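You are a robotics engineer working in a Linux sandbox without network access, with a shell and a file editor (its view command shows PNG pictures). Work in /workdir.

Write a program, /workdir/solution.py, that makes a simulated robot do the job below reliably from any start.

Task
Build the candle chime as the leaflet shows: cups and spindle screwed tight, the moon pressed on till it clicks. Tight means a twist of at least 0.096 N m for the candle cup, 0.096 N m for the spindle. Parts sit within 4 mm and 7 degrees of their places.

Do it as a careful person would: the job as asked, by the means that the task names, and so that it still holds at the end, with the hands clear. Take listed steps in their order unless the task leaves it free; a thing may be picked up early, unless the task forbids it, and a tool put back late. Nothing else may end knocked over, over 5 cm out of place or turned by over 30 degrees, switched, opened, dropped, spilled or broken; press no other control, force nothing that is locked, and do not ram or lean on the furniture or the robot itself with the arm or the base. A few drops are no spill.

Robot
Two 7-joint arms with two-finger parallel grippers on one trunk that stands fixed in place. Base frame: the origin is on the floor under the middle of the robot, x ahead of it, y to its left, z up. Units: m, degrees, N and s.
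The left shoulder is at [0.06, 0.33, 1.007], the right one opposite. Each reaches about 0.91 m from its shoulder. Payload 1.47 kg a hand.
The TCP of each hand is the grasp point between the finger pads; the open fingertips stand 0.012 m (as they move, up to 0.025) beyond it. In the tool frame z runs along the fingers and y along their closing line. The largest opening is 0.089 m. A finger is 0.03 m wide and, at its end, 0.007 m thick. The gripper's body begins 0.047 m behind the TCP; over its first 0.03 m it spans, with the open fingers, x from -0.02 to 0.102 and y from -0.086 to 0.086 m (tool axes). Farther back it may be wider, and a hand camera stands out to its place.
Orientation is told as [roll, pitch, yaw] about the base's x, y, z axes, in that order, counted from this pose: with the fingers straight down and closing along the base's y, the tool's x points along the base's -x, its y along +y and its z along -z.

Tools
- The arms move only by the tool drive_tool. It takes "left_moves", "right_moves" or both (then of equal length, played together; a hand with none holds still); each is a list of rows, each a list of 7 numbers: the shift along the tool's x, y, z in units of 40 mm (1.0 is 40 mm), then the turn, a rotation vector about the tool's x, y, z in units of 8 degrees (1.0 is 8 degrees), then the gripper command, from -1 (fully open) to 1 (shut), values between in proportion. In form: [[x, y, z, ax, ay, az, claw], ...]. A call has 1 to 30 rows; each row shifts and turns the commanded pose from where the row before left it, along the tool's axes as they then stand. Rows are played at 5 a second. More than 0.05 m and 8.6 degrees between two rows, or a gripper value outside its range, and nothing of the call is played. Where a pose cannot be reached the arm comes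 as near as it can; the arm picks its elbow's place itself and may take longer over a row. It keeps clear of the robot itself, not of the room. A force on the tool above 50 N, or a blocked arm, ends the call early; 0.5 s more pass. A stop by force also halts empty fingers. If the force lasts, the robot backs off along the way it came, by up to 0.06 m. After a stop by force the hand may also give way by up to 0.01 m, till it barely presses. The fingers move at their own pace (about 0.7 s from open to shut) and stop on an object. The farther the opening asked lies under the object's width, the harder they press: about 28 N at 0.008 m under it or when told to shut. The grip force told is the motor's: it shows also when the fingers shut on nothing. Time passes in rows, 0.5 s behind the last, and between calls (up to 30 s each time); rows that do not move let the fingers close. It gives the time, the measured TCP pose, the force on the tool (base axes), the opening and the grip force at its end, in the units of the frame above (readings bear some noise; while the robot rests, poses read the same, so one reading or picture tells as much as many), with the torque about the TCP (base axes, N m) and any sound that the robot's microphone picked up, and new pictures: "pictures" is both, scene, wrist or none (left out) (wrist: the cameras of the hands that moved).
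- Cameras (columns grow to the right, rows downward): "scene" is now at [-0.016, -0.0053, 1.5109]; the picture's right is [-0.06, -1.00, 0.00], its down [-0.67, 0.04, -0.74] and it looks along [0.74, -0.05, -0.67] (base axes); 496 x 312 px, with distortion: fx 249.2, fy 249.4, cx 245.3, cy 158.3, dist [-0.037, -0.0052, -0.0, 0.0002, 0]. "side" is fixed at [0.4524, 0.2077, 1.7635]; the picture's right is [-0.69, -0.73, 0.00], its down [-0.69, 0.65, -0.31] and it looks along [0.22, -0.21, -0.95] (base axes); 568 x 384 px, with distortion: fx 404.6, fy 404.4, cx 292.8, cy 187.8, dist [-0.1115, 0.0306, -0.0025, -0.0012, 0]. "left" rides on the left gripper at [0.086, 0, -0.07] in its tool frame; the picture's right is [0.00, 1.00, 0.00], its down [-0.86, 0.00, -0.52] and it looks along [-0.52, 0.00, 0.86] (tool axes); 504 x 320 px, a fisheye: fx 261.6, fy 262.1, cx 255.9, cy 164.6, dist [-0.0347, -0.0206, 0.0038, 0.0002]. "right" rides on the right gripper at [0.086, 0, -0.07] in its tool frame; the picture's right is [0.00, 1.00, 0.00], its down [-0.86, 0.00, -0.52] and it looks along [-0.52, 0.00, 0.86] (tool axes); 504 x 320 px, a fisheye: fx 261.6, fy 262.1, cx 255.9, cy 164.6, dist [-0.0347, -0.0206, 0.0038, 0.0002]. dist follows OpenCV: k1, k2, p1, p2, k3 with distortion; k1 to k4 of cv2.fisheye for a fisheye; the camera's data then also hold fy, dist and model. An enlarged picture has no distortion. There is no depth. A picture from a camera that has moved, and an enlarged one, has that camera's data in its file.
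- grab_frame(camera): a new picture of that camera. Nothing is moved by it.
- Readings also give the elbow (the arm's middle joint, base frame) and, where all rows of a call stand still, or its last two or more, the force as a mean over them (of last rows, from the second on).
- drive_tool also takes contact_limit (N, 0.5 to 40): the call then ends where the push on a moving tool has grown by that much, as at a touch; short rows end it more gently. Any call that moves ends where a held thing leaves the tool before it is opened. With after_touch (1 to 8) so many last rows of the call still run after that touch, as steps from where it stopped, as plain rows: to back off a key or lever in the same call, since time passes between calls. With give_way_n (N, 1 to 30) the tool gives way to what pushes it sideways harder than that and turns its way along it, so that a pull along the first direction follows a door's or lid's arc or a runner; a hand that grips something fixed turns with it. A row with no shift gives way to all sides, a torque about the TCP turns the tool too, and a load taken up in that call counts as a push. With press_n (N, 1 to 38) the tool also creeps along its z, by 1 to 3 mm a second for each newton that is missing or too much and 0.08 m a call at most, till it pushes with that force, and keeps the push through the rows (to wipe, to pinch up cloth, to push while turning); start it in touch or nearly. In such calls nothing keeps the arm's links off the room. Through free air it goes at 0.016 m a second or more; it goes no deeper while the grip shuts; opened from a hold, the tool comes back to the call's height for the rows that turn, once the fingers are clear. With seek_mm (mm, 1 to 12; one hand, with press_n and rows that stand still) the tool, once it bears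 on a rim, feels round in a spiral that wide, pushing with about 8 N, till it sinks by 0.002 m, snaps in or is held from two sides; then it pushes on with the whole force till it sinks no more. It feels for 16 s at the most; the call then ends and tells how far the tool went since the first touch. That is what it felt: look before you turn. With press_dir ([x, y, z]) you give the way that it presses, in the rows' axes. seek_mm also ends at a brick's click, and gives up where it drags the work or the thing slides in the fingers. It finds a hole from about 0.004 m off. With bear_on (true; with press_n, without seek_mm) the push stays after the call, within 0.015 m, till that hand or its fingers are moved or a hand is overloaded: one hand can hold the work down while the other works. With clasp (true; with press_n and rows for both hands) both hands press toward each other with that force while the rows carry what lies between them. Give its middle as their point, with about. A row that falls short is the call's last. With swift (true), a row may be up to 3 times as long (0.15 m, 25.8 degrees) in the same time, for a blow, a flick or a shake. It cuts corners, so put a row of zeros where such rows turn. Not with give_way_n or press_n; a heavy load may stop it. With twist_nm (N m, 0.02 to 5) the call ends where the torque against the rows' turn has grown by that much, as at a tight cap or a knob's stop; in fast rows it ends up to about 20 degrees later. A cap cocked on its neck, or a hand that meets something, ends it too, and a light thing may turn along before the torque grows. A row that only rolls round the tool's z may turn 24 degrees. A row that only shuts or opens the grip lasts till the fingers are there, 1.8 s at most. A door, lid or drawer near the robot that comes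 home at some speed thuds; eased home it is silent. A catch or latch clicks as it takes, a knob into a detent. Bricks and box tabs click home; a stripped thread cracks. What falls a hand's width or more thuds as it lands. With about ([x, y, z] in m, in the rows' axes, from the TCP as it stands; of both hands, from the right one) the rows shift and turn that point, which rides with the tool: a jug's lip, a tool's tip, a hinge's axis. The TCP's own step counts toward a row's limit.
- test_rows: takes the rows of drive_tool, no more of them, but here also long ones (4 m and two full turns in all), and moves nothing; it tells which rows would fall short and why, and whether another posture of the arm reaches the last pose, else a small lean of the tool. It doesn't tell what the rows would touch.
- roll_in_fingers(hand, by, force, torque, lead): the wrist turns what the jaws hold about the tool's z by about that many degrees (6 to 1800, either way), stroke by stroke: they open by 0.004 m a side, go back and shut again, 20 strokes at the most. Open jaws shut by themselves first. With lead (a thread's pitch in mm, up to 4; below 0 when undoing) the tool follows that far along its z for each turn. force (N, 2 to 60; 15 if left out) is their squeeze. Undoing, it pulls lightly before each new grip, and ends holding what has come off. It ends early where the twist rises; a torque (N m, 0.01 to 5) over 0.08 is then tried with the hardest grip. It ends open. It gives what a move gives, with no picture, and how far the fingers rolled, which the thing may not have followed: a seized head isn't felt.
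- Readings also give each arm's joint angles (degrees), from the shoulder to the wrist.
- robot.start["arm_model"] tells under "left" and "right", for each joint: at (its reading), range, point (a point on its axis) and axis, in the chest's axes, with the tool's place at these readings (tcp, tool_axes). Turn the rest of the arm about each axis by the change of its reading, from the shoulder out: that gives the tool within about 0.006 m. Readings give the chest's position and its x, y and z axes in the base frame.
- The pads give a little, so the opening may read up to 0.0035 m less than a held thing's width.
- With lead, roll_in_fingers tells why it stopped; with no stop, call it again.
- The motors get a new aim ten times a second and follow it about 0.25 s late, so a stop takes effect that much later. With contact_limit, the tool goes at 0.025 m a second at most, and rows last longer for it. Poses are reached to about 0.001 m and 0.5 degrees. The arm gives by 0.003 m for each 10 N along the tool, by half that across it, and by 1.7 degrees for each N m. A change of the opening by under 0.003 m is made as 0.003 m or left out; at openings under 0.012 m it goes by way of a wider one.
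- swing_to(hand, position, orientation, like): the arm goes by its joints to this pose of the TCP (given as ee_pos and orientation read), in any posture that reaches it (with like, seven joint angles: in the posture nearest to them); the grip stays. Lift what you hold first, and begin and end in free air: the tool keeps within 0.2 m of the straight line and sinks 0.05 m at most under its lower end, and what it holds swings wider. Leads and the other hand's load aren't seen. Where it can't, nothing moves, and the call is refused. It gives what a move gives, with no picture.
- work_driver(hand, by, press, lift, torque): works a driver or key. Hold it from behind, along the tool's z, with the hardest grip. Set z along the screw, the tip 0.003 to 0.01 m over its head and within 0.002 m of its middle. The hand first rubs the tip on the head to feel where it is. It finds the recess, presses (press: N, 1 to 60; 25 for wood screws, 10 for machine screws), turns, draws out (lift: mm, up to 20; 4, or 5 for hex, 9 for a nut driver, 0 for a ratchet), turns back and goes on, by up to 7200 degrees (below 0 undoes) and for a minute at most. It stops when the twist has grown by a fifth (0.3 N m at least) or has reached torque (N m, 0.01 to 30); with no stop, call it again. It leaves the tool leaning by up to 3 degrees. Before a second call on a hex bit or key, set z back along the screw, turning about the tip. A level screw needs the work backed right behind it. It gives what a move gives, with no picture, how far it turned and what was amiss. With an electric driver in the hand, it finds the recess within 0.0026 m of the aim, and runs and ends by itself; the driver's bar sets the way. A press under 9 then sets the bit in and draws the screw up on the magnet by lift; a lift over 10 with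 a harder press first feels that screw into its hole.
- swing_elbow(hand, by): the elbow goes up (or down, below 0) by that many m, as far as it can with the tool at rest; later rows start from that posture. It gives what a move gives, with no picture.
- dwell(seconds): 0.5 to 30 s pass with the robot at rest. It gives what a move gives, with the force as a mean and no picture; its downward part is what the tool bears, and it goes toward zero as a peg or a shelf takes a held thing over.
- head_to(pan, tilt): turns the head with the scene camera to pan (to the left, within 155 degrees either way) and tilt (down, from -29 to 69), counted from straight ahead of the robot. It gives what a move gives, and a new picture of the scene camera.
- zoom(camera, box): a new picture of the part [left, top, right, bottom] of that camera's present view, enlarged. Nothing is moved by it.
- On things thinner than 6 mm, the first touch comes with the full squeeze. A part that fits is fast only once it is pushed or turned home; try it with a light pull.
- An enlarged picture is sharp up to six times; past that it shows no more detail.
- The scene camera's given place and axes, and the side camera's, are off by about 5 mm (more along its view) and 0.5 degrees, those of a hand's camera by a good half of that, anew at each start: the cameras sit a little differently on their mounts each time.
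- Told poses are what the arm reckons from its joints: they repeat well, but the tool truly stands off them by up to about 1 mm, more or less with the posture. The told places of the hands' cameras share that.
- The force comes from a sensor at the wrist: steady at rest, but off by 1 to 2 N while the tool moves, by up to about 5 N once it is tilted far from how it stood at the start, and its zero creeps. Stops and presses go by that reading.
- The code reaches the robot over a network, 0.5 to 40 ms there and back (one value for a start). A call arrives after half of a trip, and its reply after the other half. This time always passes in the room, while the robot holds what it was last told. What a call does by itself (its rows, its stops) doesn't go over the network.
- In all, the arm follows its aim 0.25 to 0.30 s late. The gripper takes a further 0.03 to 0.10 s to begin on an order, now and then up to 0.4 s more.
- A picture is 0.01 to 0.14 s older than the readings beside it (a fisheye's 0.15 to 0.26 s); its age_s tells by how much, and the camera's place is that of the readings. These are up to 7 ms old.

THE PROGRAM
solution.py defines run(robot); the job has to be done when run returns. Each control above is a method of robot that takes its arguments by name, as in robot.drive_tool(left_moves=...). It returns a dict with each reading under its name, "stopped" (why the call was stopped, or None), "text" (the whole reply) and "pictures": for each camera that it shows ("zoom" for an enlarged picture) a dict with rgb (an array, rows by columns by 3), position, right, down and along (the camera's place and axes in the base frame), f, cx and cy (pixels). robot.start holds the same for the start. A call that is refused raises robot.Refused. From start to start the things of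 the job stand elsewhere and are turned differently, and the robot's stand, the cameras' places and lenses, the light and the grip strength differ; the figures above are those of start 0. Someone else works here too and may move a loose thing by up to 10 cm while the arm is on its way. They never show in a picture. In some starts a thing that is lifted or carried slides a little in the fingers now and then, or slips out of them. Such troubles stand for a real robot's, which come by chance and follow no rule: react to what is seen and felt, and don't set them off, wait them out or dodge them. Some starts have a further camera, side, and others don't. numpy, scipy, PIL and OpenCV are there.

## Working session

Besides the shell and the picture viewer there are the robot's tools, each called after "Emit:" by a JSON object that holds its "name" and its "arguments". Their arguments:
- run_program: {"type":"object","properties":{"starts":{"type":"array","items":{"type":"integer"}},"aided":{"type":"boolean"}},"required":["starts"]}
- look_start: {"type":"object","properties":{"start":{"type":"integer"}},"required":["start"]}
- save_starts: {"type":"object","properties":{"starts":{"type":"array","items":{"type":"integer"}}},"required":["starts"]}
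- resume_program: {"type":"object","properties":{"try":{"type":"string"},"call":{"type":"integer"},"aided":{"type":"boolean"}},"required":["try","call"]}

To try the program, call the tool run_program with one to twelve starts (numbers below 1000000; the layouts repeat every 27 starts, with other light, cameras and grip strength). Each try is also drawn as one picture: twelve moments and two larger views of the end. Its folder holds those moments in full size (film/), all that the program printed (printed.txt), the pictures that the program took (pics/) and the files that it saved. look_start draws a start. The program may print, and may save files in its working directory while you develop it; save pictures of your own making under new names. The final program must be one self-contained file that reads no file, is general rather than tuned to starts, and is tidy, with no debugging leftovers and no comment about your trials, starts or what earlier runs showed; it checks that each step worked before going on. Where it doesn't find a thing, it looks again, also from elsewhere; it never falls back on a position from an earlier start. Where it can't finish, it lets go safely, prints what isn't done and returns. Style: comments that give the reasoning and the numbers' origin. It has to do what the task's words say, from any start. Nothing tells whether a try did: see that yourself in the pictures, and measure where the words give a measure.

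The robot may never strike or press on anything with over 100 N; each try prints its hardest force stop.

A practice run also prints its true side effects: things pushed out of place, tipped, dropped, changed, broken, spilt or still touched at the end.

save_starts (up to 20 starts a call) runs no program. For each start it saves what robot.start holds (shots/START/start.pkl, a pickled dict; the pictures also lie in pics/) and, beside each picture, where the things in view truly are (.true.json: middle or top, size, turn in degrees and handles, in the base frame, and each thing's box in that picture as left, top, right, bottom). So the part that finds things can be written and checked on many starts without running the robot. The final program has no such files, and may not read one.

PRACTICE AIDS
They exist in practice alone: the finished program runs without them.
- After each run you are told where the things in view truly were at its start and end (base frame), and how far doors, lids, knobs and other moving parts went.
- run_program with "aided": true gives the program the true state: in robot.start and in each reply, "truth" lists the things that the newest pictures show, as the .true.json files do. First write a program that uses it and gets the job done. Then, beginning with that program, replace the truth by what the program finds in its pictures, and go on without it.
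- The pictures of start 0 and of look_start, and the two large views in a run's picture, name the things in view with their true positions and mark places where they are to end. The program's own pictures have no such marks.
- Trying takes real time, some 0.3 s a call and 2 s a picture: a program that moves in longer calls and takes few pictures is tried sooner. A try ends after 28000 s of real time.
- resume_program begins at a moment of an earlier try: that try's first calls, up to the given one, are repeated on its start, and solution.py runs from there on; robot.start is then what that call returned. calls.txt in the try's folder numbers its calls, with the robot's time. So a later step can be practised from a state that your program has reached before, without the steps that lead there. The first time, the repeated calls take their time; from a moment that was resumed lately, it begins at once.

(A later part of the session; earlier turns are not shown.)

```bash
cd /workdir; sed -n 1,350p src/g_job.py
```

```text
# ----------------------------------------------------------------------- job

TRIES = 5               # of each step
ALLOWED_SHIFT, ALLOWED_TURN = 4 * MM, 7     # the task's bounds on a part's place
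GIVE = 0.15 * MM        # how far the arm gives sideways for each newton
TIGHT = 0.16            # N m: the 0.096 that is asked, and three times the torque reading's noise
CONFIRMED = 0.8         # of that, when read again as a mean: still twice its noise over the 0.096
SNUG = 0.09             # N m: well over the noise, and what the fingers can still give on a thin shaft
PITCH = 1 * MM
PRESSES = (12, 18, 24, 32)      # N: a push fit takes from 6 to 30


class Seat(Thing):
    """A part as it sits on its parent; the place is given in the parent's frame (mm)."""

    def __init__(self, kind, parent, x=0, y=0, z=0, turned_by=0):
        self.parent, self.place, self.tried = parent, move(x * MM, y * MM, z * MM) @ turn(z=turned_by), False
        super().__init__(kind, [*parent.links, Link(self.place)])

    @property
    def home(self):
        return self.parent.pose @ self.place

    @property
    def height(self):
        """How far it is short of home."""
        return (inverse(self.home) @ self.pose)[2, 3]

    @property
    def spun(self):
        return bearing((inverse(self.home) @ self.pose)[:3, 0])

    def set(self, height, spun=0):
        self.links[-1].nominal, self.links[-1].correction = self.place @ move(z=height) @ turn(z=spun), np.zeros(6)


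class Job(World):

    # ---- looking

    def picture(self, arm, thing, margin=0.01):
        return self.shoot(arm, around(thing.middle, thing.mesh.radius + margin))

    def pictures(self, arms, points):
        """A close picture from each arm, and from the last a wide one: close ones hardly show the base's turn."""
        views = [self.shoot(arm, points) for arm in arms]
        wide = np.concatenate([points, around(self.base.middle, (PLATE[0], PLATE[0], 0))])
        return [*views, self.shoot(arms[-1], wide, views[-1].links[0])]

    def pictures_of(self, arms, thing, margin=0.01):
        return self.pictures(arms, around(thing.middle, thing.mesh.radius + margin))

    def face(self, arm, thing, down=35):
        """Brings the arm's camera close to the thing, looking from so many degrees off straight down."""
        def wish(T, eye):
            sight = eye - thing.middle
            return ((angle(sight, UP) - down) / 15) ** 2 + 15 * abs(length(sight) - 2.2 * thing.mesh.radius)

        space = self.space([thing.middle], arm)
        self.travel(arm, self.viewpoint(arm, thing.middle, space, wish, near=thing.mesh.radius + 3 * MM))

    def besides(self, *things):
        return [other for other in self.things if other not in things]

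    def stack(self, top):
        """A built part, all that it stands on, and what stands on it."""
        return [self.base, *(seat for seat in self.built if seat.links[-1] in top.links or seat.parent is top)]

    def recognise(self, thing, views):
        """From afar, a part can be mistaken for itself lying another way: tries all ways again on close pictures."""
        def weight(each):
            return evidence([each], views, others) * plausible(each)

        others, spots = self.besides(thing), self.spots(0.003)
        spots = spots[length((spots - thing.middle)[:, :2]) < 0.025]
        pinpoint(thing, views, others)
        rivals = [rival for way in rests(thing.kind) for rival in matches(thing.kind, *way, views, spots, others)]
        rival = max(rivals, key=weight, default=thing)
        note(self.robot, 'recognise', thing.kind.name, round(weight(thing)), thing.pose[:3, 2], round(weight(rival)), rival.pose[:3, 2])
        # A true fit weighs 50 to 200.
        if weight(rival) > 1.2 * max(weight(thing), 20):
            thing.links = rival.links
        self.refind(thing, views)

    def refind(self, thing, views):
        """Corrects a loose thing's pose by close pictures."""
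        share = pinpoint(thing, views, self.besides(thing))
        note(self.robot, 'refind', thing.kind.name, round(share, 2), thing.middle / MM, 'tilt', round(angle(thing.pose[:3, 2], UP), 1), 'yaw', round(bearing(thing.pose[:3, 0])), views=views, things=[thing])
        if share < SEEN:
            self.loose.remove(thing)
            self.refuted.append(thing)
            raise Trouble(f"the {thing.kind.name} is no longer where it was seen")

    def find_load(self, arm, views):
        """Finds how the part truly sits between the fingers, and gives the leeways of that."""
        load = arm.load
        load.links[0] = next(view for view in views if arm.camera.mount in view.links).links[0]
        free_to_spin = bool(load.kind.period) and not arm.plan.grip.flat and not arm.plan.grip.at

        def slips(mm, degrees):
            """The pads hold it in their middle and along their plane; it can slide and turn in that plane."""
            return {load.links[1]: leeway((mm, 0.3, mm), (1, degrees, 1)),
                    load.links[2]: leeway(0, (0, 0, 4 * free_to_spin))}

        # It most likely sits as it was taken, or as last seen. A wider search counts only if it fits clearly better,
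        # since the end of a part is easily matched to the rim of the seat behind it.
        best, most, last_seen = None, -1, load.links[1].correction
        for start, mm, degrees in ((np.zeros(6), 0, 0), (last_seen, 0, 0), (last_seen, 3, 8), (last_seen, 15, 30)):
            load.links[1].correction, leeways = start, slips(max(mm, 3), max(degrees, 8))
            width = 1.5 * scan(load, views, leeways, self.things) if mm else 5
            share = adjust([load], views, leeways, width, self.things)[0][0]
            if free_to_spin and (best is None or share < 0.5):
                scan_spin(load, views, min(45, load.kind.period / 2), self.things)
                share = adjust([load], views, leeways, 5, self.things)[0][0]
            if share > most + 0.04:
                best, most = (leeways, [(link.nominal, link.correction) for link in leeways]), share
            if mm and most > 0.5:
                break
        leeways, states = best
        for link, state in zip(leeways, states):
            link.nominal, link.correction = state
        return leeways

    def measure(self, top, views, holder=None):
        """Corrects the poses of a built part and its stack, and of the holder's load, by close pictures.

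        The first view's hand counts as standing where it is told, so that the result is good for that hand's moves.
        Gives, for each part of the stack, the share of its outline that is seen.
        """
        stack, held = self.stack(top) if top else [], [holder.load] if holder else []
        leeways = {seat.links[-1]: leeway((side, side, 0.5), (tilt, tilt, spun))
                   for seat in stack[1:] for side, tilt, spun in [seat.kind.play]}
        leeways[self.base.links[0]] = leeway((2, 2, 0.5), (0.1, 0.1, 1))
        leeways.update({view.links[0]: 1.5 * POSE_ERROR for view in views if view.links[0] is not views[0].links[0]})
        leeways.update(self.find_load(holder, views) if holder else {})

        def fitted():
            shares, counts = np.transpose(adjust(stack + held, views, leeways, 8, self.besides(*stack)))
            return shares, counts, np.average(shares[:len(stack)], weights=counts[:len(stack)] + 1e-9) if stack else 1

        shares, counts, share = fitted()
        # The lightest touch sets the carrier, a striker or the wheel spinning.
        spun = [seat for seat, seen, count in zip(stack, shares, counts)
                if seat.kind.spins_freely and seen < 0.55 and count > 100]
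        for seat in spun:
            seat.links[-1].correction = np.zeros(6)     # a fit at the wrong spin has left it askew
            scan_spin(seat, views, seat.kind.period / 2, self.besides(seat))
        if spun:
            shares, counts, share = fitted()
        note(None, searched := share < 0.5, quiet=1)
        if share < 0.5:
            # The base may have been pushed, and the column may lean by its 2.3 degrees of play.
            ranges = {self.base.links[0]: leeway((3, 3, 0)),
                      **{seat.links[-1]: leeway(0, (2.5, 2.5, 0)) for seat in stack if seat.kind is COLUMN}}
            scan(stack[counts[:len(stack)].argmax()], views, ranges, self.besides(*stack))
            shares, counts, share = fitted()
        self.base.links[0].accept()
        note(self.robot, 'measure', 'SEARCHED' * int(searched), 'SPUN' * len(spun), {t.kind.name[:4]: (round(float(s), 2), int(n)) for t, s, n in zip(stack + held, shares, counts) if n}, 'base', self.base.pose[:3, 3] / MM, round(bearing(self.base.pose[:3, 0]), 1), *[('lean', (t.pose[:2, 2] / DEG).round(1)) for t in stack if t.kind is COLUMN], *[('held', (l.links[1].correction / leeway(1, 1)).round(1), round(float(bearing((l.links[1].nominal @ l.links[2].pose @ holder.plan.hold)[:3, 0])), 1)) for l in held], 'obs', [(v.links[0].correction[:3] / MM).round(1) for v in views[1:2]], views=views, things=stack + held)
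        if share < SEEN:
            raise Trouble(f"the {top.kind.name} is no longer where it was seen")
        if held and shares[-1] < SEEN:
            raise Trouble(f"the {held[0].kind.name} is not seen between the fingers")
        return dict(zip(stack, shares))

    def occupant(self, seat, views):
        """The part that the pictures show in the seat, home or part of the way; None if an empty seat fits better."""
        self.measure(seat.parent, views)
        views = views[:-1]      # the wide one adds nothing here
        stack = [thing for thing in self.stack(seat.parent) if thing is not seat]
        best, most = None, evidence(stack, views, self.besides(seat, *stack))
        note(None, empty := most, quiet=1)
        for height in (seat.height, *np.arange(0, seat.kind.depth + 4, 6) * MM):
            thing = Thing(seat.kind, [Link(seat.pose @ move(z=height - seat.height))])
            share = pinpoint(thing, views, self.besides(seat))
            weight = evidence([*stack, thing], views, self.besides(seat, *stack))
            if weight > most:
                best, most = thing, weight
                note(None, kept := share, quiet=1)
                if share > 0.6:
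                    break
        off = inverse(seat.home) @ (best or seat).pose
        note(self.robot, 'check', seat.kind.name, best and round(kept, 2), 'evidence', round(most - empty), off[:3, 3] / MM, rotvec(off) / DEG, views=views, things=[best or seat])
        return best

    @staticmethod
    def sits(thing, seat, short):
        """Whether the thing is in the seat or at most so many mm short of it, to 3/4 of the task's bounds."""
        if thing is None:
            return False
        off = inverse(seat.home) @ thing.pose
        x, y, z = (apply(off, thing.mesh.middle[None] * UP)[0] - thing.mesh.middle * UP) / MM
        return np.hypot(x, y) < 3 and -3 < z < short + 2 and angle(off[:3, 2], UP) < 5

    def inspect(self, seat):
        """The seat's occupant, seen from two new places."""
        for arm in self.arms:
            self.face(arm, seat, RANDOM.uniform(45, 75))
        return self.occupant(seat, self.pictures_of(self.arms, seat, 0.03))

    def check(self, arm, seat, short):
        """The seat's occupant, seen from where the hands are; if it doesn't seem to sit there, from new places."""
        thing = self.occupant(seat, self.pictures_of((arm, self.other(arm)), seat, 0.015))
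        return thing if self.sits(thing, seat, short) else self.inspect(seat)

    # ---- gripping

    def plan(self, thing, path_of, grips=None, arms=None, rival=None):
        ends = path_of(np.full((1, 3), 0.5))[0][0, [0, -1]]
        space = self.space(apply(ends, thing.mesh.middle[None])[:, 0], without=[thing])
        plan = best_plan(arms or self.arms, thing, grips or thing.kind.grips, path_of, space, rival)
        note(self.robot, 'plan', thing.kind.name, plan=plan)
        return plan

    def plans_for(self, thing, seat):
        """One plan that takes the thing to the seat; else two, with a meeting in the air between them; else none."""
        direct = self.plan(thing, carrying(thing, seat))
        if direct and direct.cost < 4.5:
            return [direct]
        for grip, arm in itertools.product(thing.kind.grips, self.nearest_first(thing)):
            giver = self.plan(thing, lifting(thing), [grip], [arm])
            taker = giver and self.plan(thing, lowering(seat), arms=[self.other(arm)], rival=rival_of(giver))
            if taker and (direct is None or max(giver.cost, taker.cost) + 2 < direct.cost):
                middle = self.tray.pose[:3, 3]
                place = meeting([giver, taker], thing.kind, middle, self.space([middle + 0.2 * UP], without=[thing]))
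                if place is not None:
                    giver.path, taker.path = np.r_[giver.path, place[None]], np.r_[place[None], taker.path]
                    return [giver, taker]
        return [direct] if direct else []

    def nearest_first(self, thing):
        return sorted(self.arms, key=lambda arm: length(thing.middle - arm.shoulder))

    def make_way(self, arm, tools, opening):
        """Sends the other hand home if it is near where this one is to go."""
        other = self.other(arm)
        space = Space(None, filling(other.bodies(other.aim, other.width)), tools[:1, :3, 3])
        if space.clearance(arm, tools, opening).min() < 0.04:
            self.go_home(other)

    def stand_off(self, plan, thing):
        """Goes to where the open fingers point at the thing."""
        if not self.other(plan.arm).load:
            self.make_way(plan.arm, plan.tools, plan.opening)
        plan.arm.set_fingers(plan.opening)
        self.travel(plan.arm, thing.pose @ plan.hold @ move(z=-STAND_OFF))

    def pick(self, thing, seat):
        """Picks the thing up for the seat, and gives the plans; none if there is no grip for that."""
        views = []
        if not thing.sunk:
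            arm = self.nearest_first(thing)[0]
            self.face(arm, thing)
            views.append(self.picture(arm, thing, 0.025))
            self.recognise(thing, views)
        for _ in range(3):
            plans = self.plans_for(thing, seat)
            if not plans:
                return plans
            plan, arm = plans[0], plans[0].arm
            self.stand_off(plan, thing)
            views.insert(0, self.picture(arm, thing))
            self.refind(thing, views)
            if length(thing.skin - apply(plan.path[0], thing.mesh.skin)).max() < 3 * MM:
                break
        # Should the grip fail, it is not known where the thing is.
        self.loose.remove(thing)
        arm.reach(plan, thing)
        arm.squeeze()
        arm.carry(thing.kind)
        arm.slide(pose(plan.path[2, :3, 3] - plan.path[0, :3, 3]) @ arm.aim, 6 * MM)
        return plans

    def hand_over(self, giver, taker):
        """Passes the part from one hand to the other."""
        load = giver.arm.load
        self.make_way(giver.arm, giver.tools, giver.opening)
        self.travel(giver.arm, giver.path[-1] @ giver.hold)
        load.links[0] = Link(giver.arm.told)
        for _ in range(2):
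            self.stand_off(taker, load)
            self.measure(None, [self.picture(plan.arm, load) for plan in (taker, giver)], giver.arm)
        taker.arm.reach(taker, load)
        taker.arm.squeeze()
        giver.arm.withdraw()
        taker.arm.carry(load.kind)

    def nudge(self, thing):
        """Pushes a loose part along the ground, away from what keeps the hands off it."""
        space = self.space([thing.middle], without=[thing])
        pushes = [(*plan_nudge(arm, thing, space), arm) for arm in self.arms]
        cost, start, end, arm = min(pushes, key=lambda push: push[0])
        note(self.robot, 'nudge', arm.name, round(cost, 1), start[:3, 3] / MM, end[:3, 3] / MM, start[:3, 2])
        if thing.sunk or cost >= FORBIDDEN:
            raise Trouble(f"no hand can get at the {thing.kind.name}")
        over = start @ move(z=-STAND_OFF)
        self.make_way(arm, np.array([start, end, over]), 0)
        arm.set_fingers(0)
        self.travel(arm, over, rest=0)
        self.loose.remove(thing)
        self.surveyed = False
        # The ground is felt for, since a thin part gives the fingertips only a millimetre or two to push on.
        arm.slide(start, 5 * MM, contact_limit=5)
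        arm.slide(move(z=-HOVER) @ start, MM, contact_limit=2)
        if arm.told[2, 3] < start[2, 3] - HOVER / 4:
            arm.slide(move(z=1.5 * MM) @ arm.told, rest=1)
            arm.slide(move(z=arm.aim[2, 3] - end[2, 3]) @ end, 4 * MM, contact_limit=6)
        arm.slide(arm.aim @ move(z=-STAND_OFF), 10 * MM)

    def fetch(self, seat):
        """Gets a part for the seat into a hand that can bring it there, and gives that hand's plan."""
        for _ in range(3):
            self.survey()
            # Out of a row the nearest comes first: the far seats are served first, and they need the most lean.
            things = sorted((thing for thing in self.loose if thing.kind is seat.kind),
                            key=lambda thing: thing.middle[0] if thing.sunk else length(thing.middle - seat.middle))
            if not things:
                raise Trouble(f"no {seat.kind.name} is to be seen")
            for thing in things:
                plans = self.pick(thing, seat)
                if len(plans) == 2:
                    self.hand_over(*plans)
                if plans:
                    return plans[-1]
            self.nudge(things[0])
        raise Trouble(f"no hand can get at a {seat.kind.name}")

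    def set_down(self, arm):
        """Lays the load on a free place of the mat."""
        kind, hold, opening = arm.load.kind, inverse(arm.in_hand), arm.plan.opening
        ways = np.array([T for T, _ in rests(kind)][bool(kind.holder):])
        self.go_home(self.other(arm))
        space = self.space([self.tray.pose[:3, 3]], arm)

        def part(rows):
            x, y, fall, yaw, way = rows.T
            return self.tray.pose @ move(x, y, fall) @ turn(z=yaw) @ ways[np.minimum(way, len(ways) - 1).astype(int)]

        def cost(rows, _):
            T = part(rows)
            room = space.room(apply(T, kind.mesh.skin[::len(kind.mesh.skin) // 30])).min(1)
            return (rows[:, 2] / (4 * MM) + np.floor(rows[:, 4]) + shortfall(room, 5 * MM, 35 * MM, 3)
                    + ease(arm, T @ hold, opening, space, 5 * MM))

        x, y = TRAY_HALF - 0.04
        goal = part(search(cost, (-x, -y, 0, -180, 0), (x, y, 0.08, 180, len(ways)), first=3000)[0][None])[0] @ hold
        self.travel(arm, move(z=2 * HOVER) @ goal, rest=0)
        arm.slide(move(z=-4 * MM) @ goal, 2 * MM, contact_limit=3)
        arm.withdraw()
```

```bash
cd /workdir; sed -n 351,700p src/g_job.py
```

```text
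    def free_hands(self):
        for arm in sorted(self.arms, key=lambda arm: bool(arm.load)):
            if arm.load:
                self.set_down(arm)
            elif arm.plan:
                arm.withdraw()

    # ---- joining

    def watch(self, plan, target, earlier):
        """Puts the other hand's camera where it sees the target from the side, and gives that line of sight.

        It looks across the working camera's line, across the plane in which the part can slip, and not as earlier.
        """
        arm, other = plan.arm, self.other(plan.arm)
        tools = plan.tools[[-5, -3, -1]]    # over the seat, in it, and drawn back
        working = unit((tools[0] @ arm.camera.pose)[:3, 3] - target)

        def wish(T, eye):
            sight = unit(eye - target)
            return (2 * dot(sight, working) ** 2 + 2 * (1 - abs(dot(sight, tools[0, :3, 1]))) ** 2
                    + ((angle(sight, UP) - 62) / 18) ** 2 + 12 * length(eye - target)
                    + sum(np.maximum(3 - angle(sight, each) / 12, 0) for each in earlier))

        space = self.space([target], other, extra=[filling(arm.bodies(T, plan.opening)[:2]) for T in tools])
        self.travel(other, self.viewpoint(other, target, space, wish, near=0.022), rest=SETTLE * bool(earlier))
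        return (other.aim @ other.camera.pose)[:3, 3] - target

    def insert(self, plan, seat):
        """Brings the held part over its seat, lines it up by both cameras, lowers it and lets go."""
        arm, kind = plan.arm, seat.kind
        end = inverse(seat.home) @ plan.path[-1]
        spun, last, mouth = bearing(end[:3, 0]), end[2, 3], kind.depth * MM
        joint = (seat.home @ move(z=mouth))[:3, 3]

        def tool(height):
            return seat.home @ turn(z=spun) @ move(z=height) @ inverse(arm.in_hand)

        def height():
            return (inverse(seat.home) @ arm.told @ arm.in_hand)[2, 3]

        def measure():
            points = np.concatenate([around(joint, 0.03), apply(arm.told @ arm.in_hand, kind.mesh.skin[::10])])
            self.measure(seat.parent, self.pictures((arm, self.other(arm)), points), arm)
            # The hand makes up for a slip by standing otherwise than planned, and there may be no room for that.
            tools = np.array([tool(mouth), tool(last), tool(last) @ move(z=-STAND_OFF)])
            gap = self.space([joint]).clearance(arm, tools, plan.opening, laden=False).min()
            if gap < -2 * MM or arm.strain(tools).max() > 1.2:
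                raise Trouble(f"the {kind.name} has slipped too far in the fingers")

        def lower():
            """Slowly where it meets its seat and where it gets home, since a stop comes 0.3 s late."""
            free, aside, stalls = arm.feel(joint)[0], np.zeros(3), 0
            bottom = last - 1.5 * MM * (last < (kind.short + 0.5) * MM)
            for goal, step in ((max(mouth - 5 * MM, bottom), MM), (last + 4 * MM, 3 * MM), (bottom, MM)):
                while height() > goal + MM and not arm.slide(pose(aside) @ tool(goal), step, contact_limit=3):
                    if height() < last + 1.5 * MM:
                        return True
                    # A chamfer pushes it toward the middle; the arm follows by as much as it has given.
                    force = arm.feel(joint)[0] - free
                    note(self.robot, 'stall', round(height() / MM, 1), force)
                    aside, stalls = aside + force * GIVE * (1, 1, 0), stalls + 1
                    if stalls > 4:
                        return False
            return True

        seat.tried, sights = True, []
        seat.set(kind.short * MM, spun * (kind.period == 360))
        for _ in range(3):
            sights.append(self.watch(plan, joint + 5 * MM * UP, sights))
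            self.travel(arm, tool(mouth + HOVER))
            measure()
            arm.slide(tool(mouth + 3 * MM), 4 * MM, rest=SETTLE)
            measure()
            if lower():
                note(self.robot, 'seated', round(height() / MM, 1), round(last / MM, 1))
                return arm.withdraw()
            arm.slide(move(z=mouth + HOVER - height()) @ arm.aim, 3 * MM, rest=SETTLE)
        raise Trouble(f"the {kind.name} does not go into its seat")

    def fit(self, seat):
        """Fetches a part and puts it into the seat. After a slip it may have fallen in, wholly or in part."""
        kind = seat.kind
        thing = self.inspect(seat) if seat.tried else None
        if not self.sits(thing, seat, kind.short):
            if thing:
                thing.sunk = kind.depth
                self.loose.append(thing)
            plan = self.fetch(seat)
            self.insert(plan, seat)
            thing = self.check(plan.arm, seat, kind.short)
            if not self.sits(thing, seat, kind.short):
                raise Trouble(f"the {kind.name} is not seen in its seat")
        if kind.spins_freely:
            seat.set(seat.height, wrap(bearing((inverse(seat.home) @ thing.pose)[:3, 0]), kind.period))
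        self.built.append(seat)

    def grasp(self, seat, degrees, grips=None):
        """Puts a hand's fingers round a built part to turn it that way; gives the hand and how far it can turn."""
        plan = self.plan(seat, twisting(seat, degrees), grips)
        if plan is None:
            raise Trouble(f"no hand can turn the {seat.kind.name}")
        self.stand_off(plan, seat)
        self.measure(seat, self.pictures_of([plan.arm], seat))
        plan.arm.reach(plan, seat)
        return plan.arm, bearing((inverse(plan.path[0]) @ plan.path[-1])[:3, 0])

    def screw(self, seat):
        """Screws the part down by its widest grip; a long thread first by whichever grip allows the longest strokes."""
        kind = seat.kind
        if seat.height > 4 * PITCH:
            self.strokes(seat, kind.grips, SNUG)[0].withdraw()
        arm, tight = self.strokes(seat, kind.grips[:1], TIGHT)
        if tight and seat.parent is not self.base:
            # The twist has taken the column to the end of its play of about 7 degrees: back to the middle.
            arm.squeeze([seat.pose @ turn(z=4) @ inverse(seat.pose) @ arm.aim], rest=1)
        arm.withdraw()
        thing = self.check(arm, seat, 0)
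        if not (tight and self.sits(thing, seat, 0)):
            seat.set((inverse(seat.home) @ (thing or seat).pose)[2, 3])
            raise Trouble(f"the {kind.name} is not screwed home")

    def strokes(self, seat, grips, enough):
        """Turns the part clockwise in strokes till the twist is enough; gives the hand and whether it got so."""
        arm, sweep = self.grasp(seat, -1000, grips)
        sweep, hold, axis = abs(sweep), arm.plan.hold, seat.pose[:3, 3]

        def turned():
            return -bearing((inverse(seat.pose) @ arm.aim @ inverse(hold))[:3, 0])

        def arc(end):
            """From where the tool is to that angle. It follows the thread, and presses on it by up to 1 N."""
            angles = np.linspace(turned(), end, int(abs(end - turned()) / ROW[1]) + 2)[1:]
            return seat.pose @ turn(z=-angles) @ move(z=-(PITCH / 360 + 0.3 * MM / sweep) * angles) @ hold

        def twist(readings):
            return np.mean([arm.feel(axis)[1][2] for _ in range(readings)])

        def meets(free):
            """One stroke. Where a twist stops it, it goes on in small steps, each felt at rest, till that is enough."""
            arm.aim, twists = arm.told, []
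            arm.squeeze(arc(sweep), twist_nm=SNUG)
            for _ in range(int(sweep)):
                if turned() > sweep - 2:
                    break
                twists.append(arm.feel(axis, arc(turned() + 2.5))[1][2] - free)
                note(self.robot, 'twist', round(turned()), round(twists[-1], 3))
                if twists[-1] > enough:
                    return True
                if len(twists) >= 3 and max(twists[-3:]) < SNUG / 2:
                    arm.play(arc(sweep), twist_nm=SNUG)
                    twists = []
            return False

        free, left = twist(2), 360 * (seat.height / PITCH + 1.5)
        while left > 0:
            met = meets(free)
            if met:
                # The sensor's zero wanders with the posture, so the twist is read again, against the open hand.
                held = twist(3)
                arm.set_fingers(arm.plan.opening)
                held -= twist(3)
                note(self.robot, 'confirm', round(held, 3))
                if held > CONFIRMED * enough:
                    seat.set(0)
                    return arm, True
            note(self.robot, 'stroke', round(turned()), 'z', round((inverse(seat.home) @ arm.told @ inverse(hold))[2, 3] / MM, 1))
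            left -= max(turned(), 30)
            seat.links[-1].nominal = seat.links[-1].nominal @ move(z=-np.clip(seat.height, 0, PITCH * turned() / 360))
            arm.set_fingers(arm.plan.opening, arc(0))
            free = twist(2) if met else free
        return arm, False

    def align(self, seat, heading, share=0.5):
        """Turns a part that is free to spin till it points as on the leaflet, to that share of the task's bounds."""
        reach = max([MM, *(length(each.place[:2, 3]) for each in self.built if each.parent is seat)])
        allowed = share * min(ALLOWED_TURN, ALLOWED_SHIFT / reach / DEG)

        def missing(*arms):
            self.face(arms[-1], seat)
            if self.measure(seat, self.pictures_of(arms, seat))[seat] < CLEARLY_SEEN:
                raise Trouble(f"the {seat.kind.name} is not seen clearly")
            note(self.robot, 'align', len(arms), round(wrap(heading - bearing((inverse(self.base.pose) @ seat.pose)[:3, 0]), seat.kind.period), 1))
            return wrap(heading - bearing((inverse(self.base.pose) @ seat.pose)[:3, 0]), seat.kind.period)

        arm = self.nearest_first(seat)[0]
        for _ in range(6):
            degrees = missing(arm)
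            if abs(degrees) > allowed:
                # A flat part hardly shows its turn to a camera that faces it, so a second one has to agree.
                degrees = missing(arm, self.other(arm))
            if abs(degrees) <= allowed:
                return
            arm, sweep = self.grasp(seat, degrees)
            angles = np.linspace(0, sweep, int(abs(sweep) / 5) + 2)[1:]
            arm.squeeze(seat.pose @ turn(z=angles) @ arm.plan.hold, rest=2)
            seat.set(seat.height, bearing((inverse(seat.home) @ arm.told @ inverse(arm.plan.hold))[:3, 0]))
            arm.withdraw()
        raise Trouble(f"the {seat.kind.name} does not turn into place")

    def press(self, seat):
        """Presses the moon down till it clicks, with the side of the shut fingers, which is flat and held level."""
        space = self.space([seat.middle], without=[seat])
        top = np.ptp(seat.mesh.skin[:, 2])

        def tool(headings, height):
            """The fingers' side lies 15 mm under the TCP; it bears 8 mm beyond it, in the middle of the pads."""
            place = (seat.home @ move(z=top + height))[:3, 3] + 15 * MM * UP
            return pose(place) @ tool_axes(headings, 90) @ move(z=-8 * MM)

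        # Across the crescent, lest its edge get between the fingers.
        headings = np.arange(-120, 120, 3.0)
        along = 4 * np.cos((headings - bearing(seat.pose[:3, 0])) * DEG) ** 8
        costs = np.array([ease(arm, tool(headings, 0), 0, space, 10 * MM) + along for arm in self.arms])
        if costs.min() >= FORBIDDEN:
            raise Trouble(f"no hand can press the {seat.kind.name}")
        arm, heading = self.arms[costs.min(1).argmin()], headings[costs.min(0).argmin()]
        # The shut fingers would hide it, so it is measured beforehand.
        self.face(arm, seat, 60)
        self.measure(seat, self.pictures_of([arm], seat, 0.03))
        over = tool(heading, seat.height + HOVER)
        self.make_way(arm, np.array([over, over @ move(z=-STAND_OFF)]), 0)
        arm.set_fingers(0)
        self.travel(arm, over, rest=0)
        arm.heard, clicked = "", False
        if not arm.slide(tool(heading, -3 * MM), 2 * MM, contact_limit=3):
            for force in PRESSES:
                arm.play(rest=12, press_n=force, press_dir=[-1, 0, 0])
                note(self.robot, 'press', force, arm.told[:3, 3] / MM, arm.read('force'), arm.heard)
                clicked = "snap" in arm.heard or "click" in arm.heard
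                if clicked:
                    break
        # Straight up and well clear, since a drag on the moon would leave the column leaning.
        arm.aim = arm.told
        arm.slide(move(z=2 * HOVER) @ arm.aim, 3 * MM, rest=1)
        if not clicked:
            raise Trouble(f"the {seat.kind.name} does not click")
        seat.set(0, seat.spun)

    def straighten(self, top, column):
        """Stands the column upright by the topmost part: once pushed to the end of its play, it stays leaning."""
        whole = Thing(None, self.base.links, Mesh(box(10, 10, 0, 280)))
        for _ in range(3):
            for arm in self.arms:
                self.face(arm, whole, 60)
            self.measure(top, [self.picture(arm, whole) for arm in self.arms])
            off = (self.base.pose - top.pose)[:3, 3] * (1, 1, 0)
            note(self.robot, 'straighten', off / MM)
            if length(off) < 0.75 * ALLOWED_SHIFT:
                return
            arm, _ = self.grasp(top, 1)
            arm.squeeze(line(arm.aim, pose((self.base.pose - top.pose)[:3, 3] * (1, 1, 0)) @ arm.aim, MM), rest=2)
            arm.withdraw()
            column.set(0, column.spun)
        raise Trouble("the column stays leaning")

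    # ---- the whole

    def prepare(self):
        """Brings both arms into their working posture and calibrates the cameras."""
        for arm in self.arms:
            arm.slide(move(z=max(0, arm.home[2, 3] - arm.aim[2, 3])) @ arm.aim)
            arm.swing_home()
        self.calibrate()

    def steps(self):
        """The leaflet's steps in its order. Heights are those of each seat over its parent's underside."""
        cups = [Seat(CUP, self.base, x, y, 8) for x, y in STUDS]
        column = Seat(COLUMN, self.base, z=8)
        bar, spindle = Seat(BAR, column, z=119.6, turned_by=90), Seat(SPINDLE, column, z=124.1)
        # The carrier first points an arm at the robot: turned as on the leaflet, its far eye is out of reach.
        carrier, moon = Seat(CARRIER, spindle, z=72, turned_by=-145), Seat(MOON, spindle, z=112.7, turned_by=90)
        vane = Seat(VANE, spindle, z=88)
        strikers = [Seat(STRIKER, carrier, 78 * np.cos(eye * DEG), 78 * np.sin(eye * DEG), -53) for eye in EYES]
        headings = [(seat, -90) for seat in (carrier, *strikers)]
        return [*((step, cup) for cup in cups for step in (self.fit, self.screw)),
                (self.fit, column), (self.fit, bar), (self.fit, spindle), (self.screw, spindle),
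                *((self.fit, Seat(CANDLE, cup, z=13)) for cup in cups),
                *((self.fit, Seat(BELL, bar, x, z=6.8)) for x in (-52, 52)),
                (self.fit, carrier), *((self.fit, striker) for striker in strikers),
                *((self.align, seat, heading) for seat, heading in headings),
                (self.fit, vane), (self.align, vane, 0),
                (self.fit, moon), (self.align, moon, 90), (self.press, moon),
                # Last, a look at all that later steps may have moved; only what is near its bound is touched again.
                *((self.align, seat, heading, 0.8) for seat, heading in (*headings, (vane, 0))),
                (self.straighten, moon, column)]

    def do(self, step, *arguments):
        """Does a step, with free hands and a true picture of the table."""
        self.free_hands()
        self.survey()
        step(*arguments)

    def leave(self):
        """Lays down what is held, and takes both hands clear."""
        self.free_hands()
        for arm in self.arms:
            self.go_home(arm)

    def persist(self, action, *arguments):
        """Tries the action till it works, and tells whether it did."""
        for _ in range(TRIES):
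            try:
                action(*arguments)
                return True
            except Exception as trouble:    # also a refused call, or a fit that breaks down: a new look is the remedy
                note(self.robot, 'TROUBLE', trouble)
                print(f"trouble: {trouble}")
                self.surveyed = False
        return False

    def build(self):
        """Goes through the steps, and gives the names of those not done."""
        if not self.persist(self.prepare):
            return ["every step"]
        steps, undone = self.steps(), []
        names = [f"{step.__name__} the {seat.kind.name}" for step, seat, *_ in steps]
        for number, (step, *arguments) in enumerate(steps):
            if not self.persist(self.do, step, *arguments):
                # The leaflet's order forbids going on without a part; one that only points wrongly is no hindrance.
                if step != self.align:
                    return undone + names[number:]
                undone.append(names[number])
        return undone


def run(robot):
    job = Job(robot)
    undone = job.build()
    if not job.persist(job.leave):
        undone.append("take the hands clear")
    print("not done: " + ", ".join(undone) if undone else "the chime is built")
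```

```bash
cd /workdir; cat src/c_vision.py
```

```text
# -------------------------------------------------------------------- vision

# Steps in colour are taken as a share of the brightness, so that an edge is as strong in the shade as in the light.
DARK = 25           # added to all levels, or the grain in black would count as edges
SPREAD = {"mat": 0.04, "table": 0.04, "wood": 0.05, "silver": 0.06, "brass": 0.12}     # of each colour's chroma
FAINT_EDGE = 0.04   # the share per pixel at which an edge counts half: four times the grain


class Link:
    """A rigid transform: its nominal value and a correction that pictures can find."""

    def __init__(self, nominal):
        self.nominal, self.correction = nominal, np.zeros(6)

    @property
    def pose(self):
        return self.nominal @ shift(self.correction)

    def accept(self):
        """Takes the corrected value as the nominal one."""
        self.nominal, self.correction = self.pose, np.zeros(6)


def leeway(mm=0, degrees=0):
    """How uncertain a link is along and about its three axes."""
    return np.r_[np.broadcast_to(mm, 3) * MM, np.broadcast_to(degrees, 3) * DEG]


class Chain:
    """Something placed by links in series, which it may share with other things."""

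    def pose_with(self, changes):
        T = np.eye(4)
        for link in self.links:
            T = T @ link.nominal @ shift(link.correction + changes.get(link, 0))
        return T

    @property
    def pose(self):
        return self.pose_with({})

    def twists(self, link):
        """How the link's six corrections move the world: columns of (velocity at the origin, rotation)."""
        T = np.eye(4)
        for each in self.links[:self.links.index(link)]:
            T = T @ each.pose
        R, pivot = (T @ link.nominal)[:3, :3], (T @ link.pose)[:3, 3]
        return np.block([[R, np.cross(pivot, R.T).T], [np.zeros((3, 3)), R]])


class Thing(Chain):
    def __init__(self, kind, links, mesh=None):
        self.kind, self.links, self.mesh = kind, links, mesh or kind.mesh
        self.sunk = 0           # mm that it must rise along its axis to be out of what it stands in or on

    @property
    def middle(self):
        return apply(self.pose, self.mesh.middle[None])[0]

    @property
    def skin(self):
        return apply(self.pose, self.mesh.skin)

    @property
    def triangles(self):
        return apply(self.pose, self.mesh.triangles)


def camera_pose(picture):
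    axes = np.c_[picture["right"], picture["down"], picture["along"]]
    return pose(picture["position"], Rotation.from_matrix(axes).as_matrix())


def sample(image, pixels):
    """The image's values at the pixels; zero outside it."""
    # OpenCV takes a table of pixels with under 32767 rows and columns.
    count = pixels.size // 2
    table = np.resize(pixels.astype(np.float32), (count // 256 + 1, 256, 2))
    values = cv2.remap(image, table, None, cv2.INTER_LINEAR).reshape((-1,) + image.shape[2:])
    return values[:count].reshape(pixels.shape[:-1] + image.shape[2:])


class View(Chain):
    """An enlarged (so undistorted) picture. Its links: where the hand or head stood, then those of the camera."""

    def __init__(self, picture, links, screens, palette):
        self.links, self.palette = links, palette
        self.rgb, self.f, self.centre = picture["rgb"], picture["f"], np.array([picture["cx"], picture["cy"]])
        self.image = cv2.GaussianBlur(self.rgb.astype(np.float32) + DARK, (0, 0), 1.0)
        self.free, self.fields = np.ones(self.rgb.shape[:2], np.float32), {}
        self.update()
        self.screens = screens[length(screens.mean(1) - self.eye) > 0.04]   # the hands, but not this camera's housing

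    def update(self):
        T = self.pose
        self.eye, self.axes = T[:3, 3], T[:3, :3]

    def pixels(self, points):
        q = (points - self.eye) @ self.axes
        return q[..., :2] / np.maximum(q[..., 2:], MM) * self.f + self.centre

    def rays(self, pixels):
        return np.c_[(pixels - self.centre) / self.f, np.ones(len(pixels))] @ self.axes.T

    def shows(self, pixels, border=3):
        return ((pixels > border) & (pixels < np.array(self.rgb.shape[1::-1]) - 1 - border)).all(-1)

    def hidden(self, points, triangles):
        """Which points lie behind a triangle, by more than the 0.6 mm that a surface hides its own outline."""
        rays, corners = unit(points - self.eye), triangles - self.eye
        normals = np.cross(corners[:, 1] - corners[:, 0], corners[:, 2] - corners[:, 0])
        offsets = dot(normals, corners[:, 0])
        seen, spots = self.pixels(triangles), self.pixels(points)
        use = (offsets < 0) & (seen.max(1) >= spots.min(0)).all(1) & (seen.min(1) <= spots.max(0)).all(1)
        corners, normals, offsets = corners[use], normals[use], offsets[use]
        within = np.ones((len(rays), len(corners)), bool)
        for k in range(3):
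            within &= rays @ unit(np.cross(corners[:, k], corners[:, k - 1])).T > -1e-7
        i, j = np.nonzero(within)
        slope = np.minimum(dot(rays[i], normals[j]), -1e-15)
        behind = length(points[i] - self.eye) - offsets[j] / slope
        covered = (behind > 0.6 * MM) & (behind * -slope > 0.05 * MM * length(normals[j]))
        return np.isin(np.arange(len(rays)), i[covered])

    def outline(self, mesh, T, screens, most):
        """Indices of edge pieces that this view should show, evenly spread over the picture."""
        i = mesh.edges_from(apply(inverse(T), self.eye[None])[0])
        points = apply(T, mesh.points[i])
        pixels = self.pixels(points)
        run = np.cumsum(length(self.pixels(points + mesh.along[i] @ T[:3, :3].T) - pixels) * self.shows(pixels))
        if len(run) == 0 or run[-1] < 10:
            return i[:0]
        k = np.unique(np.searchsorted(run, np.arange(1, run[-1], max(2, run[-1] / most))))
        return i[k] if screens is None else i[k[~self.hidden(points[k], screens)]]

    def screens_of(self, things):
        return np.concatenate([self.screens, *(thing.triangles for thing in things)])

    @cached_property
    def chroma(self):
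        """Log of red over green and of green over blue: the same in light and shade, and shifted as one by a cast."""
        return -np.diff(np.log(self.image), axis=2)

    @cached_property
    def paint(self):
        """For each colour of the palette, and for "other", how likely each pixel is of it."""
        fits = {name: np.exp(-0.5 * (length(self.chroma - colour) / SPREAD[name]) ** 2)
                for name, colour in self.palette.items()}
        fits["other"] = np.full(self.free.shape, 0.01)      # it wins from three spreads off every known colour
        return {name: (fit / sum(fits.values())).astype(np.float32) for name, fit in fits.items()}

    def painted(self, colour, points):
        """How likely the picture shows the colour at the points; where it shows them not, an even guess."""
        pixels = self.pixels(points)
        return 0.4 + sample(self.free, pixels) * (sample(self.paint[colour], pixels) - 0.4)

    @cached_property
    def edges(self):
        """The picture's edges as thin lines, with their direction as a doubled angle."""
        dx, dy = (cv2.Sobel(self.image, cv2.CV_32F, *d, scale=1 / 8) / self.image for d in ((1, 0), (0, 1)))
        doubled = ((dx + 1j * dy) ** 2).sum(2)
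        strength, across = np.abs(doubled), np.exp(0.5j * np.angle(doubled))
        here, step = np.indices(strength.shape)[::-1].transpose(1, 2, 0), np.dstack([across.real, across.imag])
        ridge = (strength >= sample(strength, here + step)) & (strength > sample(strength, here - step))
        return np.dstack([doubled.real, doubled.imag]) * (ridge / (strength + FAINT_EDGE ** 2))[..., None]

    def field(self, blur):
        """The unexplained edges, spread by the blur, and where the picture is still unexplained."""
        if blur not in self.fields:
            spread = cv2.GaussianBlur(self.edges * self.free[..., None], (0, 0), blur) * blur * 2.5
            self.fields[blur] = np.dstack([spread, self.free]).astype(np.float32)
        return self.fields[blur]

    def explain(self, triangles):
        """Blanks these triangles, and 3 pixels round them for the blur of their edges."""
        covered = np.zeros(self.free.shape, np.uint8)
        for corners in self.pixels(triangles[((triangles - self.eye) @ self.axes[:, 2] > 0.01).all(1)]):
            cv2.fillConvexPoly(covered, np.rint(corners).astype(np.int32), 1)
        self.free, self.fields = self.free * (1 - cv2.dilate(covered, np.ones((7, 7), np.uint8))), {}

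    def agreement(self, mesh, pieces, T, blur):
        """Per piece, how well the picture has an edge there that runs its way.

        That is 1 at best and about 0 on clutter; a piece that is out of sight counts a little over clutter.
        """
        pixels = self.pixels(apply(T, mesh.points[pieces]))
        x, y = np.moveaxis(unit(self.pixels(apply(T, mesh.points[pieces] + mesh.along[pieces])) - pixels), -1, 0)
        found = sample(self.field(blur), pixels)
        return np.clip((y * y - x * x) * found[..., 0] - 2 * x * y * found[..., 1], -0.3, 1) + 0.1 * (1 - found[..., 2])

    def edges_across(self, pixels, normals, reach):
        """Along each normal: the places of the steps in colour, and their strengths from 0 to 1."""
        k = np.arange(-reach - 2, reach + 3)
        path, along = pixels[:, None] + normals[:, None] * k[:, None], normals[:, None] @ [[0, -1], [1, 0]]
        colour = sum(sample(self.image, path + side * along) for side in (-2, 0, 2)) / 3
        # A step and its two neighbours are divided by the same brightness, lest the peak slide to the dark side.
        change, level = (colour[:, 2:] - colour[:, :-2]) / 2, np.maximum(colour[:, 2:-2], DARK)
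        before, at, after = (length(step / level) for step in (change[:, :-2], change[:, 1:-1], change[:, 2:]))
        peak = (at > before) & (at >= after) & self.shows(path[:, 2:-2], 4)
        places = k[2:-2] + peak * (before - after) / np.minimum(2 * (before - 2 * at + after), -1e-9)
        return places, peak * at ** 2 / (at ** 2 + FAINT_EDGE ** 2)


class Camera(Chain):
    def __init__(self, robot, name, stand):
        self.robot, self.name, self.lens = robot, name, robot.start["pictures"][name]
        # The error of the mount comes first, so that it turns about the TCP.
        self.mount, self.palette = Link(np.eye(4)), {}
        self.links = [self.mount, Link(inverse(stand) @ camera_pose(self.lens))]

    def shoot(self, stand, points, screens):
        """An enlarged picture that takes in the points. The lens's distortion is small enough for a margin to cover."""
        q = apply(inverse(stand.pose @ self.pose), points)
        off_axis = np.minimum(angle(q, UP), 80) * DEG
        radius = self.lens["f"] * (off_axis if self.lens.get("model") == "fisheye" else np.tan(off_axis))
        pixels = unit(q[:, :2]) * radius[:, None] + (self.lens["cx"], self.lens["cy"])
        size = np.array(self.lens["rgb"].shape[1::-1])
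        # A box under a sixth of the picture shows no more detail.
        half = np.clip(np.ptp(pixels, axis=0) / 2 + 5, size / 12, size / 2)
        middle = np.clip((pixels.min(0) + pixels.max(0)) / 2, half, size - half)
        reply = self.robot.zoom(camera=self.name, box=np.rint(np.r_[middle - half, middle + half]).astype(int).tolist())
        return View(reply["pictures"]["zoom"], [stand, *self.links], screens, self.palette)


def scan(thing, views, ranges, around=()):
    """Searches the links, within their ranges, for where the thing's outline meets the most edges.

    Gives the blur used, in pixels: the result is good to about that.
    """
    links, span = list(ranges), np.concatenate(list(ranges.values()))
    outlines = [(view, view.outline(thing.mesh, thing.pose, view.screens_of([thing, *around]), 150)) for view in views]
    outlines = [(view, pieces) for view, pieces in outlines if len(pieces)]
    if not outlines:
        return 1
    # About eight blurs to the range, so that the first random samples can't all miss the peak.
    reach = max(span.reshape(-1, 6)[:, :3].max(), span.reshape(-1, 6)[:, 3:].max() * thing.mesh.radius)
    blurs = [int(np.clip(reach * view.f / length(thing.middle - view.eye) / 8, 2, 8)) for view, _ in outlines]

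    def cost(rows, _):
        T = thing.pose_with(dict(zip(links, np.split(rows * span, len(links), axis=1))))
        scores = [view.agreement(thing.mesh, pieces, T, blur) for (view, pieces), blur in zip(outlines, blurs)]
        return 0.02 * dot(rows, rows * (span > 0)) - np.hstack(scores).mean(1)

    best, _ = search(cost, -np.ones(len(span)), np.ones(len(span)), seeds=[np.zeros(len(span))])
    for link, change in zip(links, np.split(best * span, len(links))):
        link.correction = link.correction + change
    return max(blurs)


def scan_spin(thing, views, span, around=()):
    """Turns the thing about its own z to where it fits best, and gives that turn. Each step needs its own outline."""
    link, step = thing.links[-1], min(5, 3 * MM / length(thing.mesh.skin[:, :2]).max() / DEG)
    start, spins, scores = link.pose, step * np.arange(-(span // step), span // step + 1), []
    for degrees in spins:
        link.nominal, link.correction = start @ turn(z=degrees), np.zeros(6)
        T, found = thing.pose, []
        for view in views:
            if view.shows(view.pixels(thing.middle), -200):
                pieces = view.outline(thing.mesh, T, view.screens_of([thing, *around]), 400)
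                found.append(view.agreement(thing.mesh, pieces, T, 3))
        scores.append(np.concatenate([[0], *found]).mean() - 1e-4 * abs(degrees))
    link.nominal = start @ turn(z=spins[np.argmax(scores)])
    return spins[np.argmax(scores)]


def adjust(things, views, leeways, width=4, around=()):
    """Corrects the links named in leeways so that the things' outlines lie on the pictures' edges.

    Each outline point is drawn to the edges across it, the nearer the more; the
    width of that pull shrinks from the given one to a pixel, so that shadows and
    reflections close by drop out. A leeway is a standard deviation about the
    link's nominal value. Gives, for each thing, the share of its outline that
    then lies on an edge, and the number of outline points.
    """
    links, sigma = list(leeways), np.concatenate(list(leeways.values()))
    while True:
        rows, places, strengths, owners = [], [], [], []
        for view in views:
            screens = view.screens_of([*things, *around])
            for number, thing in enumerate(things):
                T = thing.pose
                pieces = view.outline(thing.mesh, T, screens, 500)
                if not len(pieces):
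                    continue
                points = apply(T, thing.mesh.points[pieces])
                pixels = view.pixels(points)
                along = view.pixels(points + thing.mesh.along[pieces] @ T[:3, :3].T) - pixels
                normals = unit(along) @ [[0, 1], [-1, 0]]
                # Pixels along the normal for each metre that the point moves, then for each twist.
                pull = np.c_[normals * view.f, -dot(normals, pixels - view.centre)] @ view.axes.T
                pull /= ((points - view.eye) @ view.axes[:, 2])[:, None]
                pull = np.c_[pull, np.cross(points, pull)]
                rows.append(np.hstack([pull @ thing.twists(link) if link in thing.links else
                                       -pull @ view.twists(link) if link in view.links else
                                       0 * pull for link in links]))
                place, strength = view.edges_across(pixels, normals, int(2.5 * width) + 2)
                places.append(place)
                strengths.append(strength)
                owners.append(np.full(len(pieces), number))
        if not rows:
            return [(0, 0)] * len(things)
        J, places, strengths, owners = np.vstack(rows) * sigma, *map(np.concatenate, (places, strengths, owners))
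        before = np.concatenate([link.correction for link in links]) / np.where(sigma > 0, sigma, np.inf)
        change = np.zeros(len(sigma))
        for w in np.repeat(np.maximum([width, 0.7 * width, 0.5 * width], 0.8), 3):
            miss = places - (J @ change)[:, None]
            weight = strengths * np.exp(-0.5 * (miss / w) ** 2)
            weight /= (weight.sum(1, keepdims=True) + 0.15) * (2 * w) ** 2
            change += np.linalg.solve((J.T * weight.sum(1)) @ J + np.eye(len(sigma)),
                                      J.T @ dot(weight, miss) - before - change)
        for link, step in zip(links, np.split(change * sigma, len(links))):
            link.correction = link.correction + step
        for view in views:
            view.update()
        if width <= 1.5:
            met = (strengths * np.exp(-0.5 * ((places - (J @ change)[:, None]) / 1.5) ** 2)).max(1)
            counts = np.bincount(owners, minlength=len(things))
            return list(zip(np.bincount(owners, met, len(things)) / np.maximum(counts, 1), counts))
        width = max(1.5, width / 2)


def locate(thing, views, span, around=()):
    """Finds the thing within a span of its last link, keeps what it found, and gives the share of outline seen."""
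    link = thing.links[-1]
    blur = scan(thing, views, {link: span}, around)
    link.accept()
    share, _ = adjust([thing], views, {link: span / 2}, 1.5 * blur, around)[0]
    link.accept()
    return share


def slack(thing, mm):
    """A leeway in which no point of the thing moves by much more than so many mm."""
    degrees = min(15, mm * MM / thing.mesh.radius / DEG)
    return leeway(mm, (degrees, degrees, degrees * (thing.kind.period > 0)))


def pinpoint(thing, views, around):
    """Locates a part that is known to about 4 mm, whatever its spin: from afar, a square foot hardly shows that."""
    share = locate(thing, views, slack(thing, 4), around)
    if thing.kind.period and abs(scan_spin(thing, views, thing.kind.period / 2, around)) > 0:
        share = locate(thing, views, slack(thing, 4), around)
    return share


def evidence(things, views, around):
    """How much the pictures speak for the things: outline points on edges, less the 42 % that clutter can give."""
    fits = adjust(things, views, {things[0].links[0]: leeway()}, 1.5, around)
    return sum((share - 0.42) * count for share, count in fits)


# ------------------------------------------------------------------- finding

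# In pictures from afar a part has a likeness of 0.15 to 0.6, by what hides it; the best false match about 0.1.
LIKELY, SURE = 0.1, 0.3


def rests(kind):
    """The ways that the kind rests on level ground: its pose, and the turn after which that looks the same."""
    if kind.holder:
        yield move(z=kind.raised * MM), kind.period
    for spun, tilt in kind.lies:
        T = turn(x=tilt) @ turn(z=spun)
        x, y, _ = apply(T, kind.mesh.middle[None])[0] * (tilt > 0)
        yield move(-x, -y, -apply(T, kind.mesh.skin)[:, 2].min()) @ T, 360 if tilt % 180 else kind.period


def likeness(kind, T, views, blur=MM, around=None):
    """For a stack of nearby poses: the share of outline within a blur of edges, times that of skin in the right colour.

    Given the things around, only what they and the thing itself leave in sight counts; else it is a quick guess.
    """
    mesh, middle, edges, colours = kind.mesh, T[len(T) // 2], [], []
    for view in views:
        skin, screens = mesh.skin[::len(mesh.skin) // (30 if around is None else 200) + 1], None
        if around is not None:
            screens = np.concatenate([view.screens_of(around), apply(middle, mesh.triangles)])
            skin = skin[~view.hidden(apply(middle, skin), screens)]
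        pieces = view.outline(mesh, middle, screens, 40 if around is None else 200)
        if len(pieces) and len(skin):
            pixels = int(np.clip(np.rint(blur * view.f / length(middle[:3, 3] - view.eye)), 1, 12))
            edges.append(view.agreement(mesh, pieces, T, pixels).mean(1))
            colours.append(view.painted(kind.colour, apply(T, skin)).mean(1))
    # What few views show is less sure.
    return np.sum(edges, 0) * np.sum(colours, 0) / (len(edges) + 0.3) ** 2 + np.zeros(len(T))


def matches(kind, rest, period, views, spots, around):
    """The few best fits of the kind, resting that way on one of the spots, to what is still unexplained."""
    # Only where the views show its colour round its middle is it worth trying each turn.
    middles = spots + (rest @ (0, 0, kind.mesh.middle[2], 1))[2] * UP
    tint = sum(sample(cv2.GaussianBlur(view.paint[kind.colour] * view.free, (0, 0), 5), view.pixels(middles))
               for view in views)
    tint /= sum(sample(view.free, view.pixels(middles)) for view in views) + 0.5
    some, found = spots[tint > max(0.12, np.sort(tint)[-1500:][0])], []
    # Within a tile the outline is much the same from spot to spot.
    tiles = np.floor(some[:, :2] / 0.08) @ (1, 100)
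    yaws = np.arange(0, max(period, 1), min(20, 6 * MM / kind.mesh.radius / DEG))
    for tile in np.unique(tiles):
        poses = pose(some[tiles == tile]) @ turn(z=yaws[:, None]) @ rest
        watching = [view for view in views if view.shows(view.pixels(poses[0, 0, :3, 3]), -50)]
        scores = np.array([likeness(kind, T, watching, 3 * MM) for T in poses])
        # Every turn that beats its neighbours stays in: by this quick guess, the part's mirror image may be ahead.
        peaks = scores.max(1)
        for k in np.flatnonzero((peaks >= np.roll(peaks, 1)) & (peaks >= np.roll(peaks, -1))):
            found.append((peaks[k], poses[k, scores[k].argmax()]))
    for _, T in sorted(found, key=lambda each: -each[0])[:6 if period else 4]:
        thing = Thing(kind, [Link(T)])
        locate(thing, views, slack(thing, 4), around)
        yield thing


def plausible(thing):
    """A match counts less upside down: that is rare, and it hides the part's features, so it fits too easily."""
    return 0.8 if thing.pose[2, 2] < -0.8 else 1


def seek(kind, views, spots, around, refuted=()):
    """The likeliest thing of this kind on the spots that is still unexplained; None if none is likely.

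    A match counts less where a closer look has refuted one before. Once one is sure, no other rest is tried.
    """
    best, most = None, LIKELY
    for rest, period in rests(kind):
        for thing in matches(kind, rest, period, views, spots, around):
            score = likeness(kind, thing.pose[None], views, around=around)[0] * plausible(thing)
            score *= 0.7 ** sum(other.kind is kind and length(other.middle - thing.middle) < 0.01 for other in refuted)
            if score > most:
                best, most = thing, score
        if most > SURE:
            break
    return best
```

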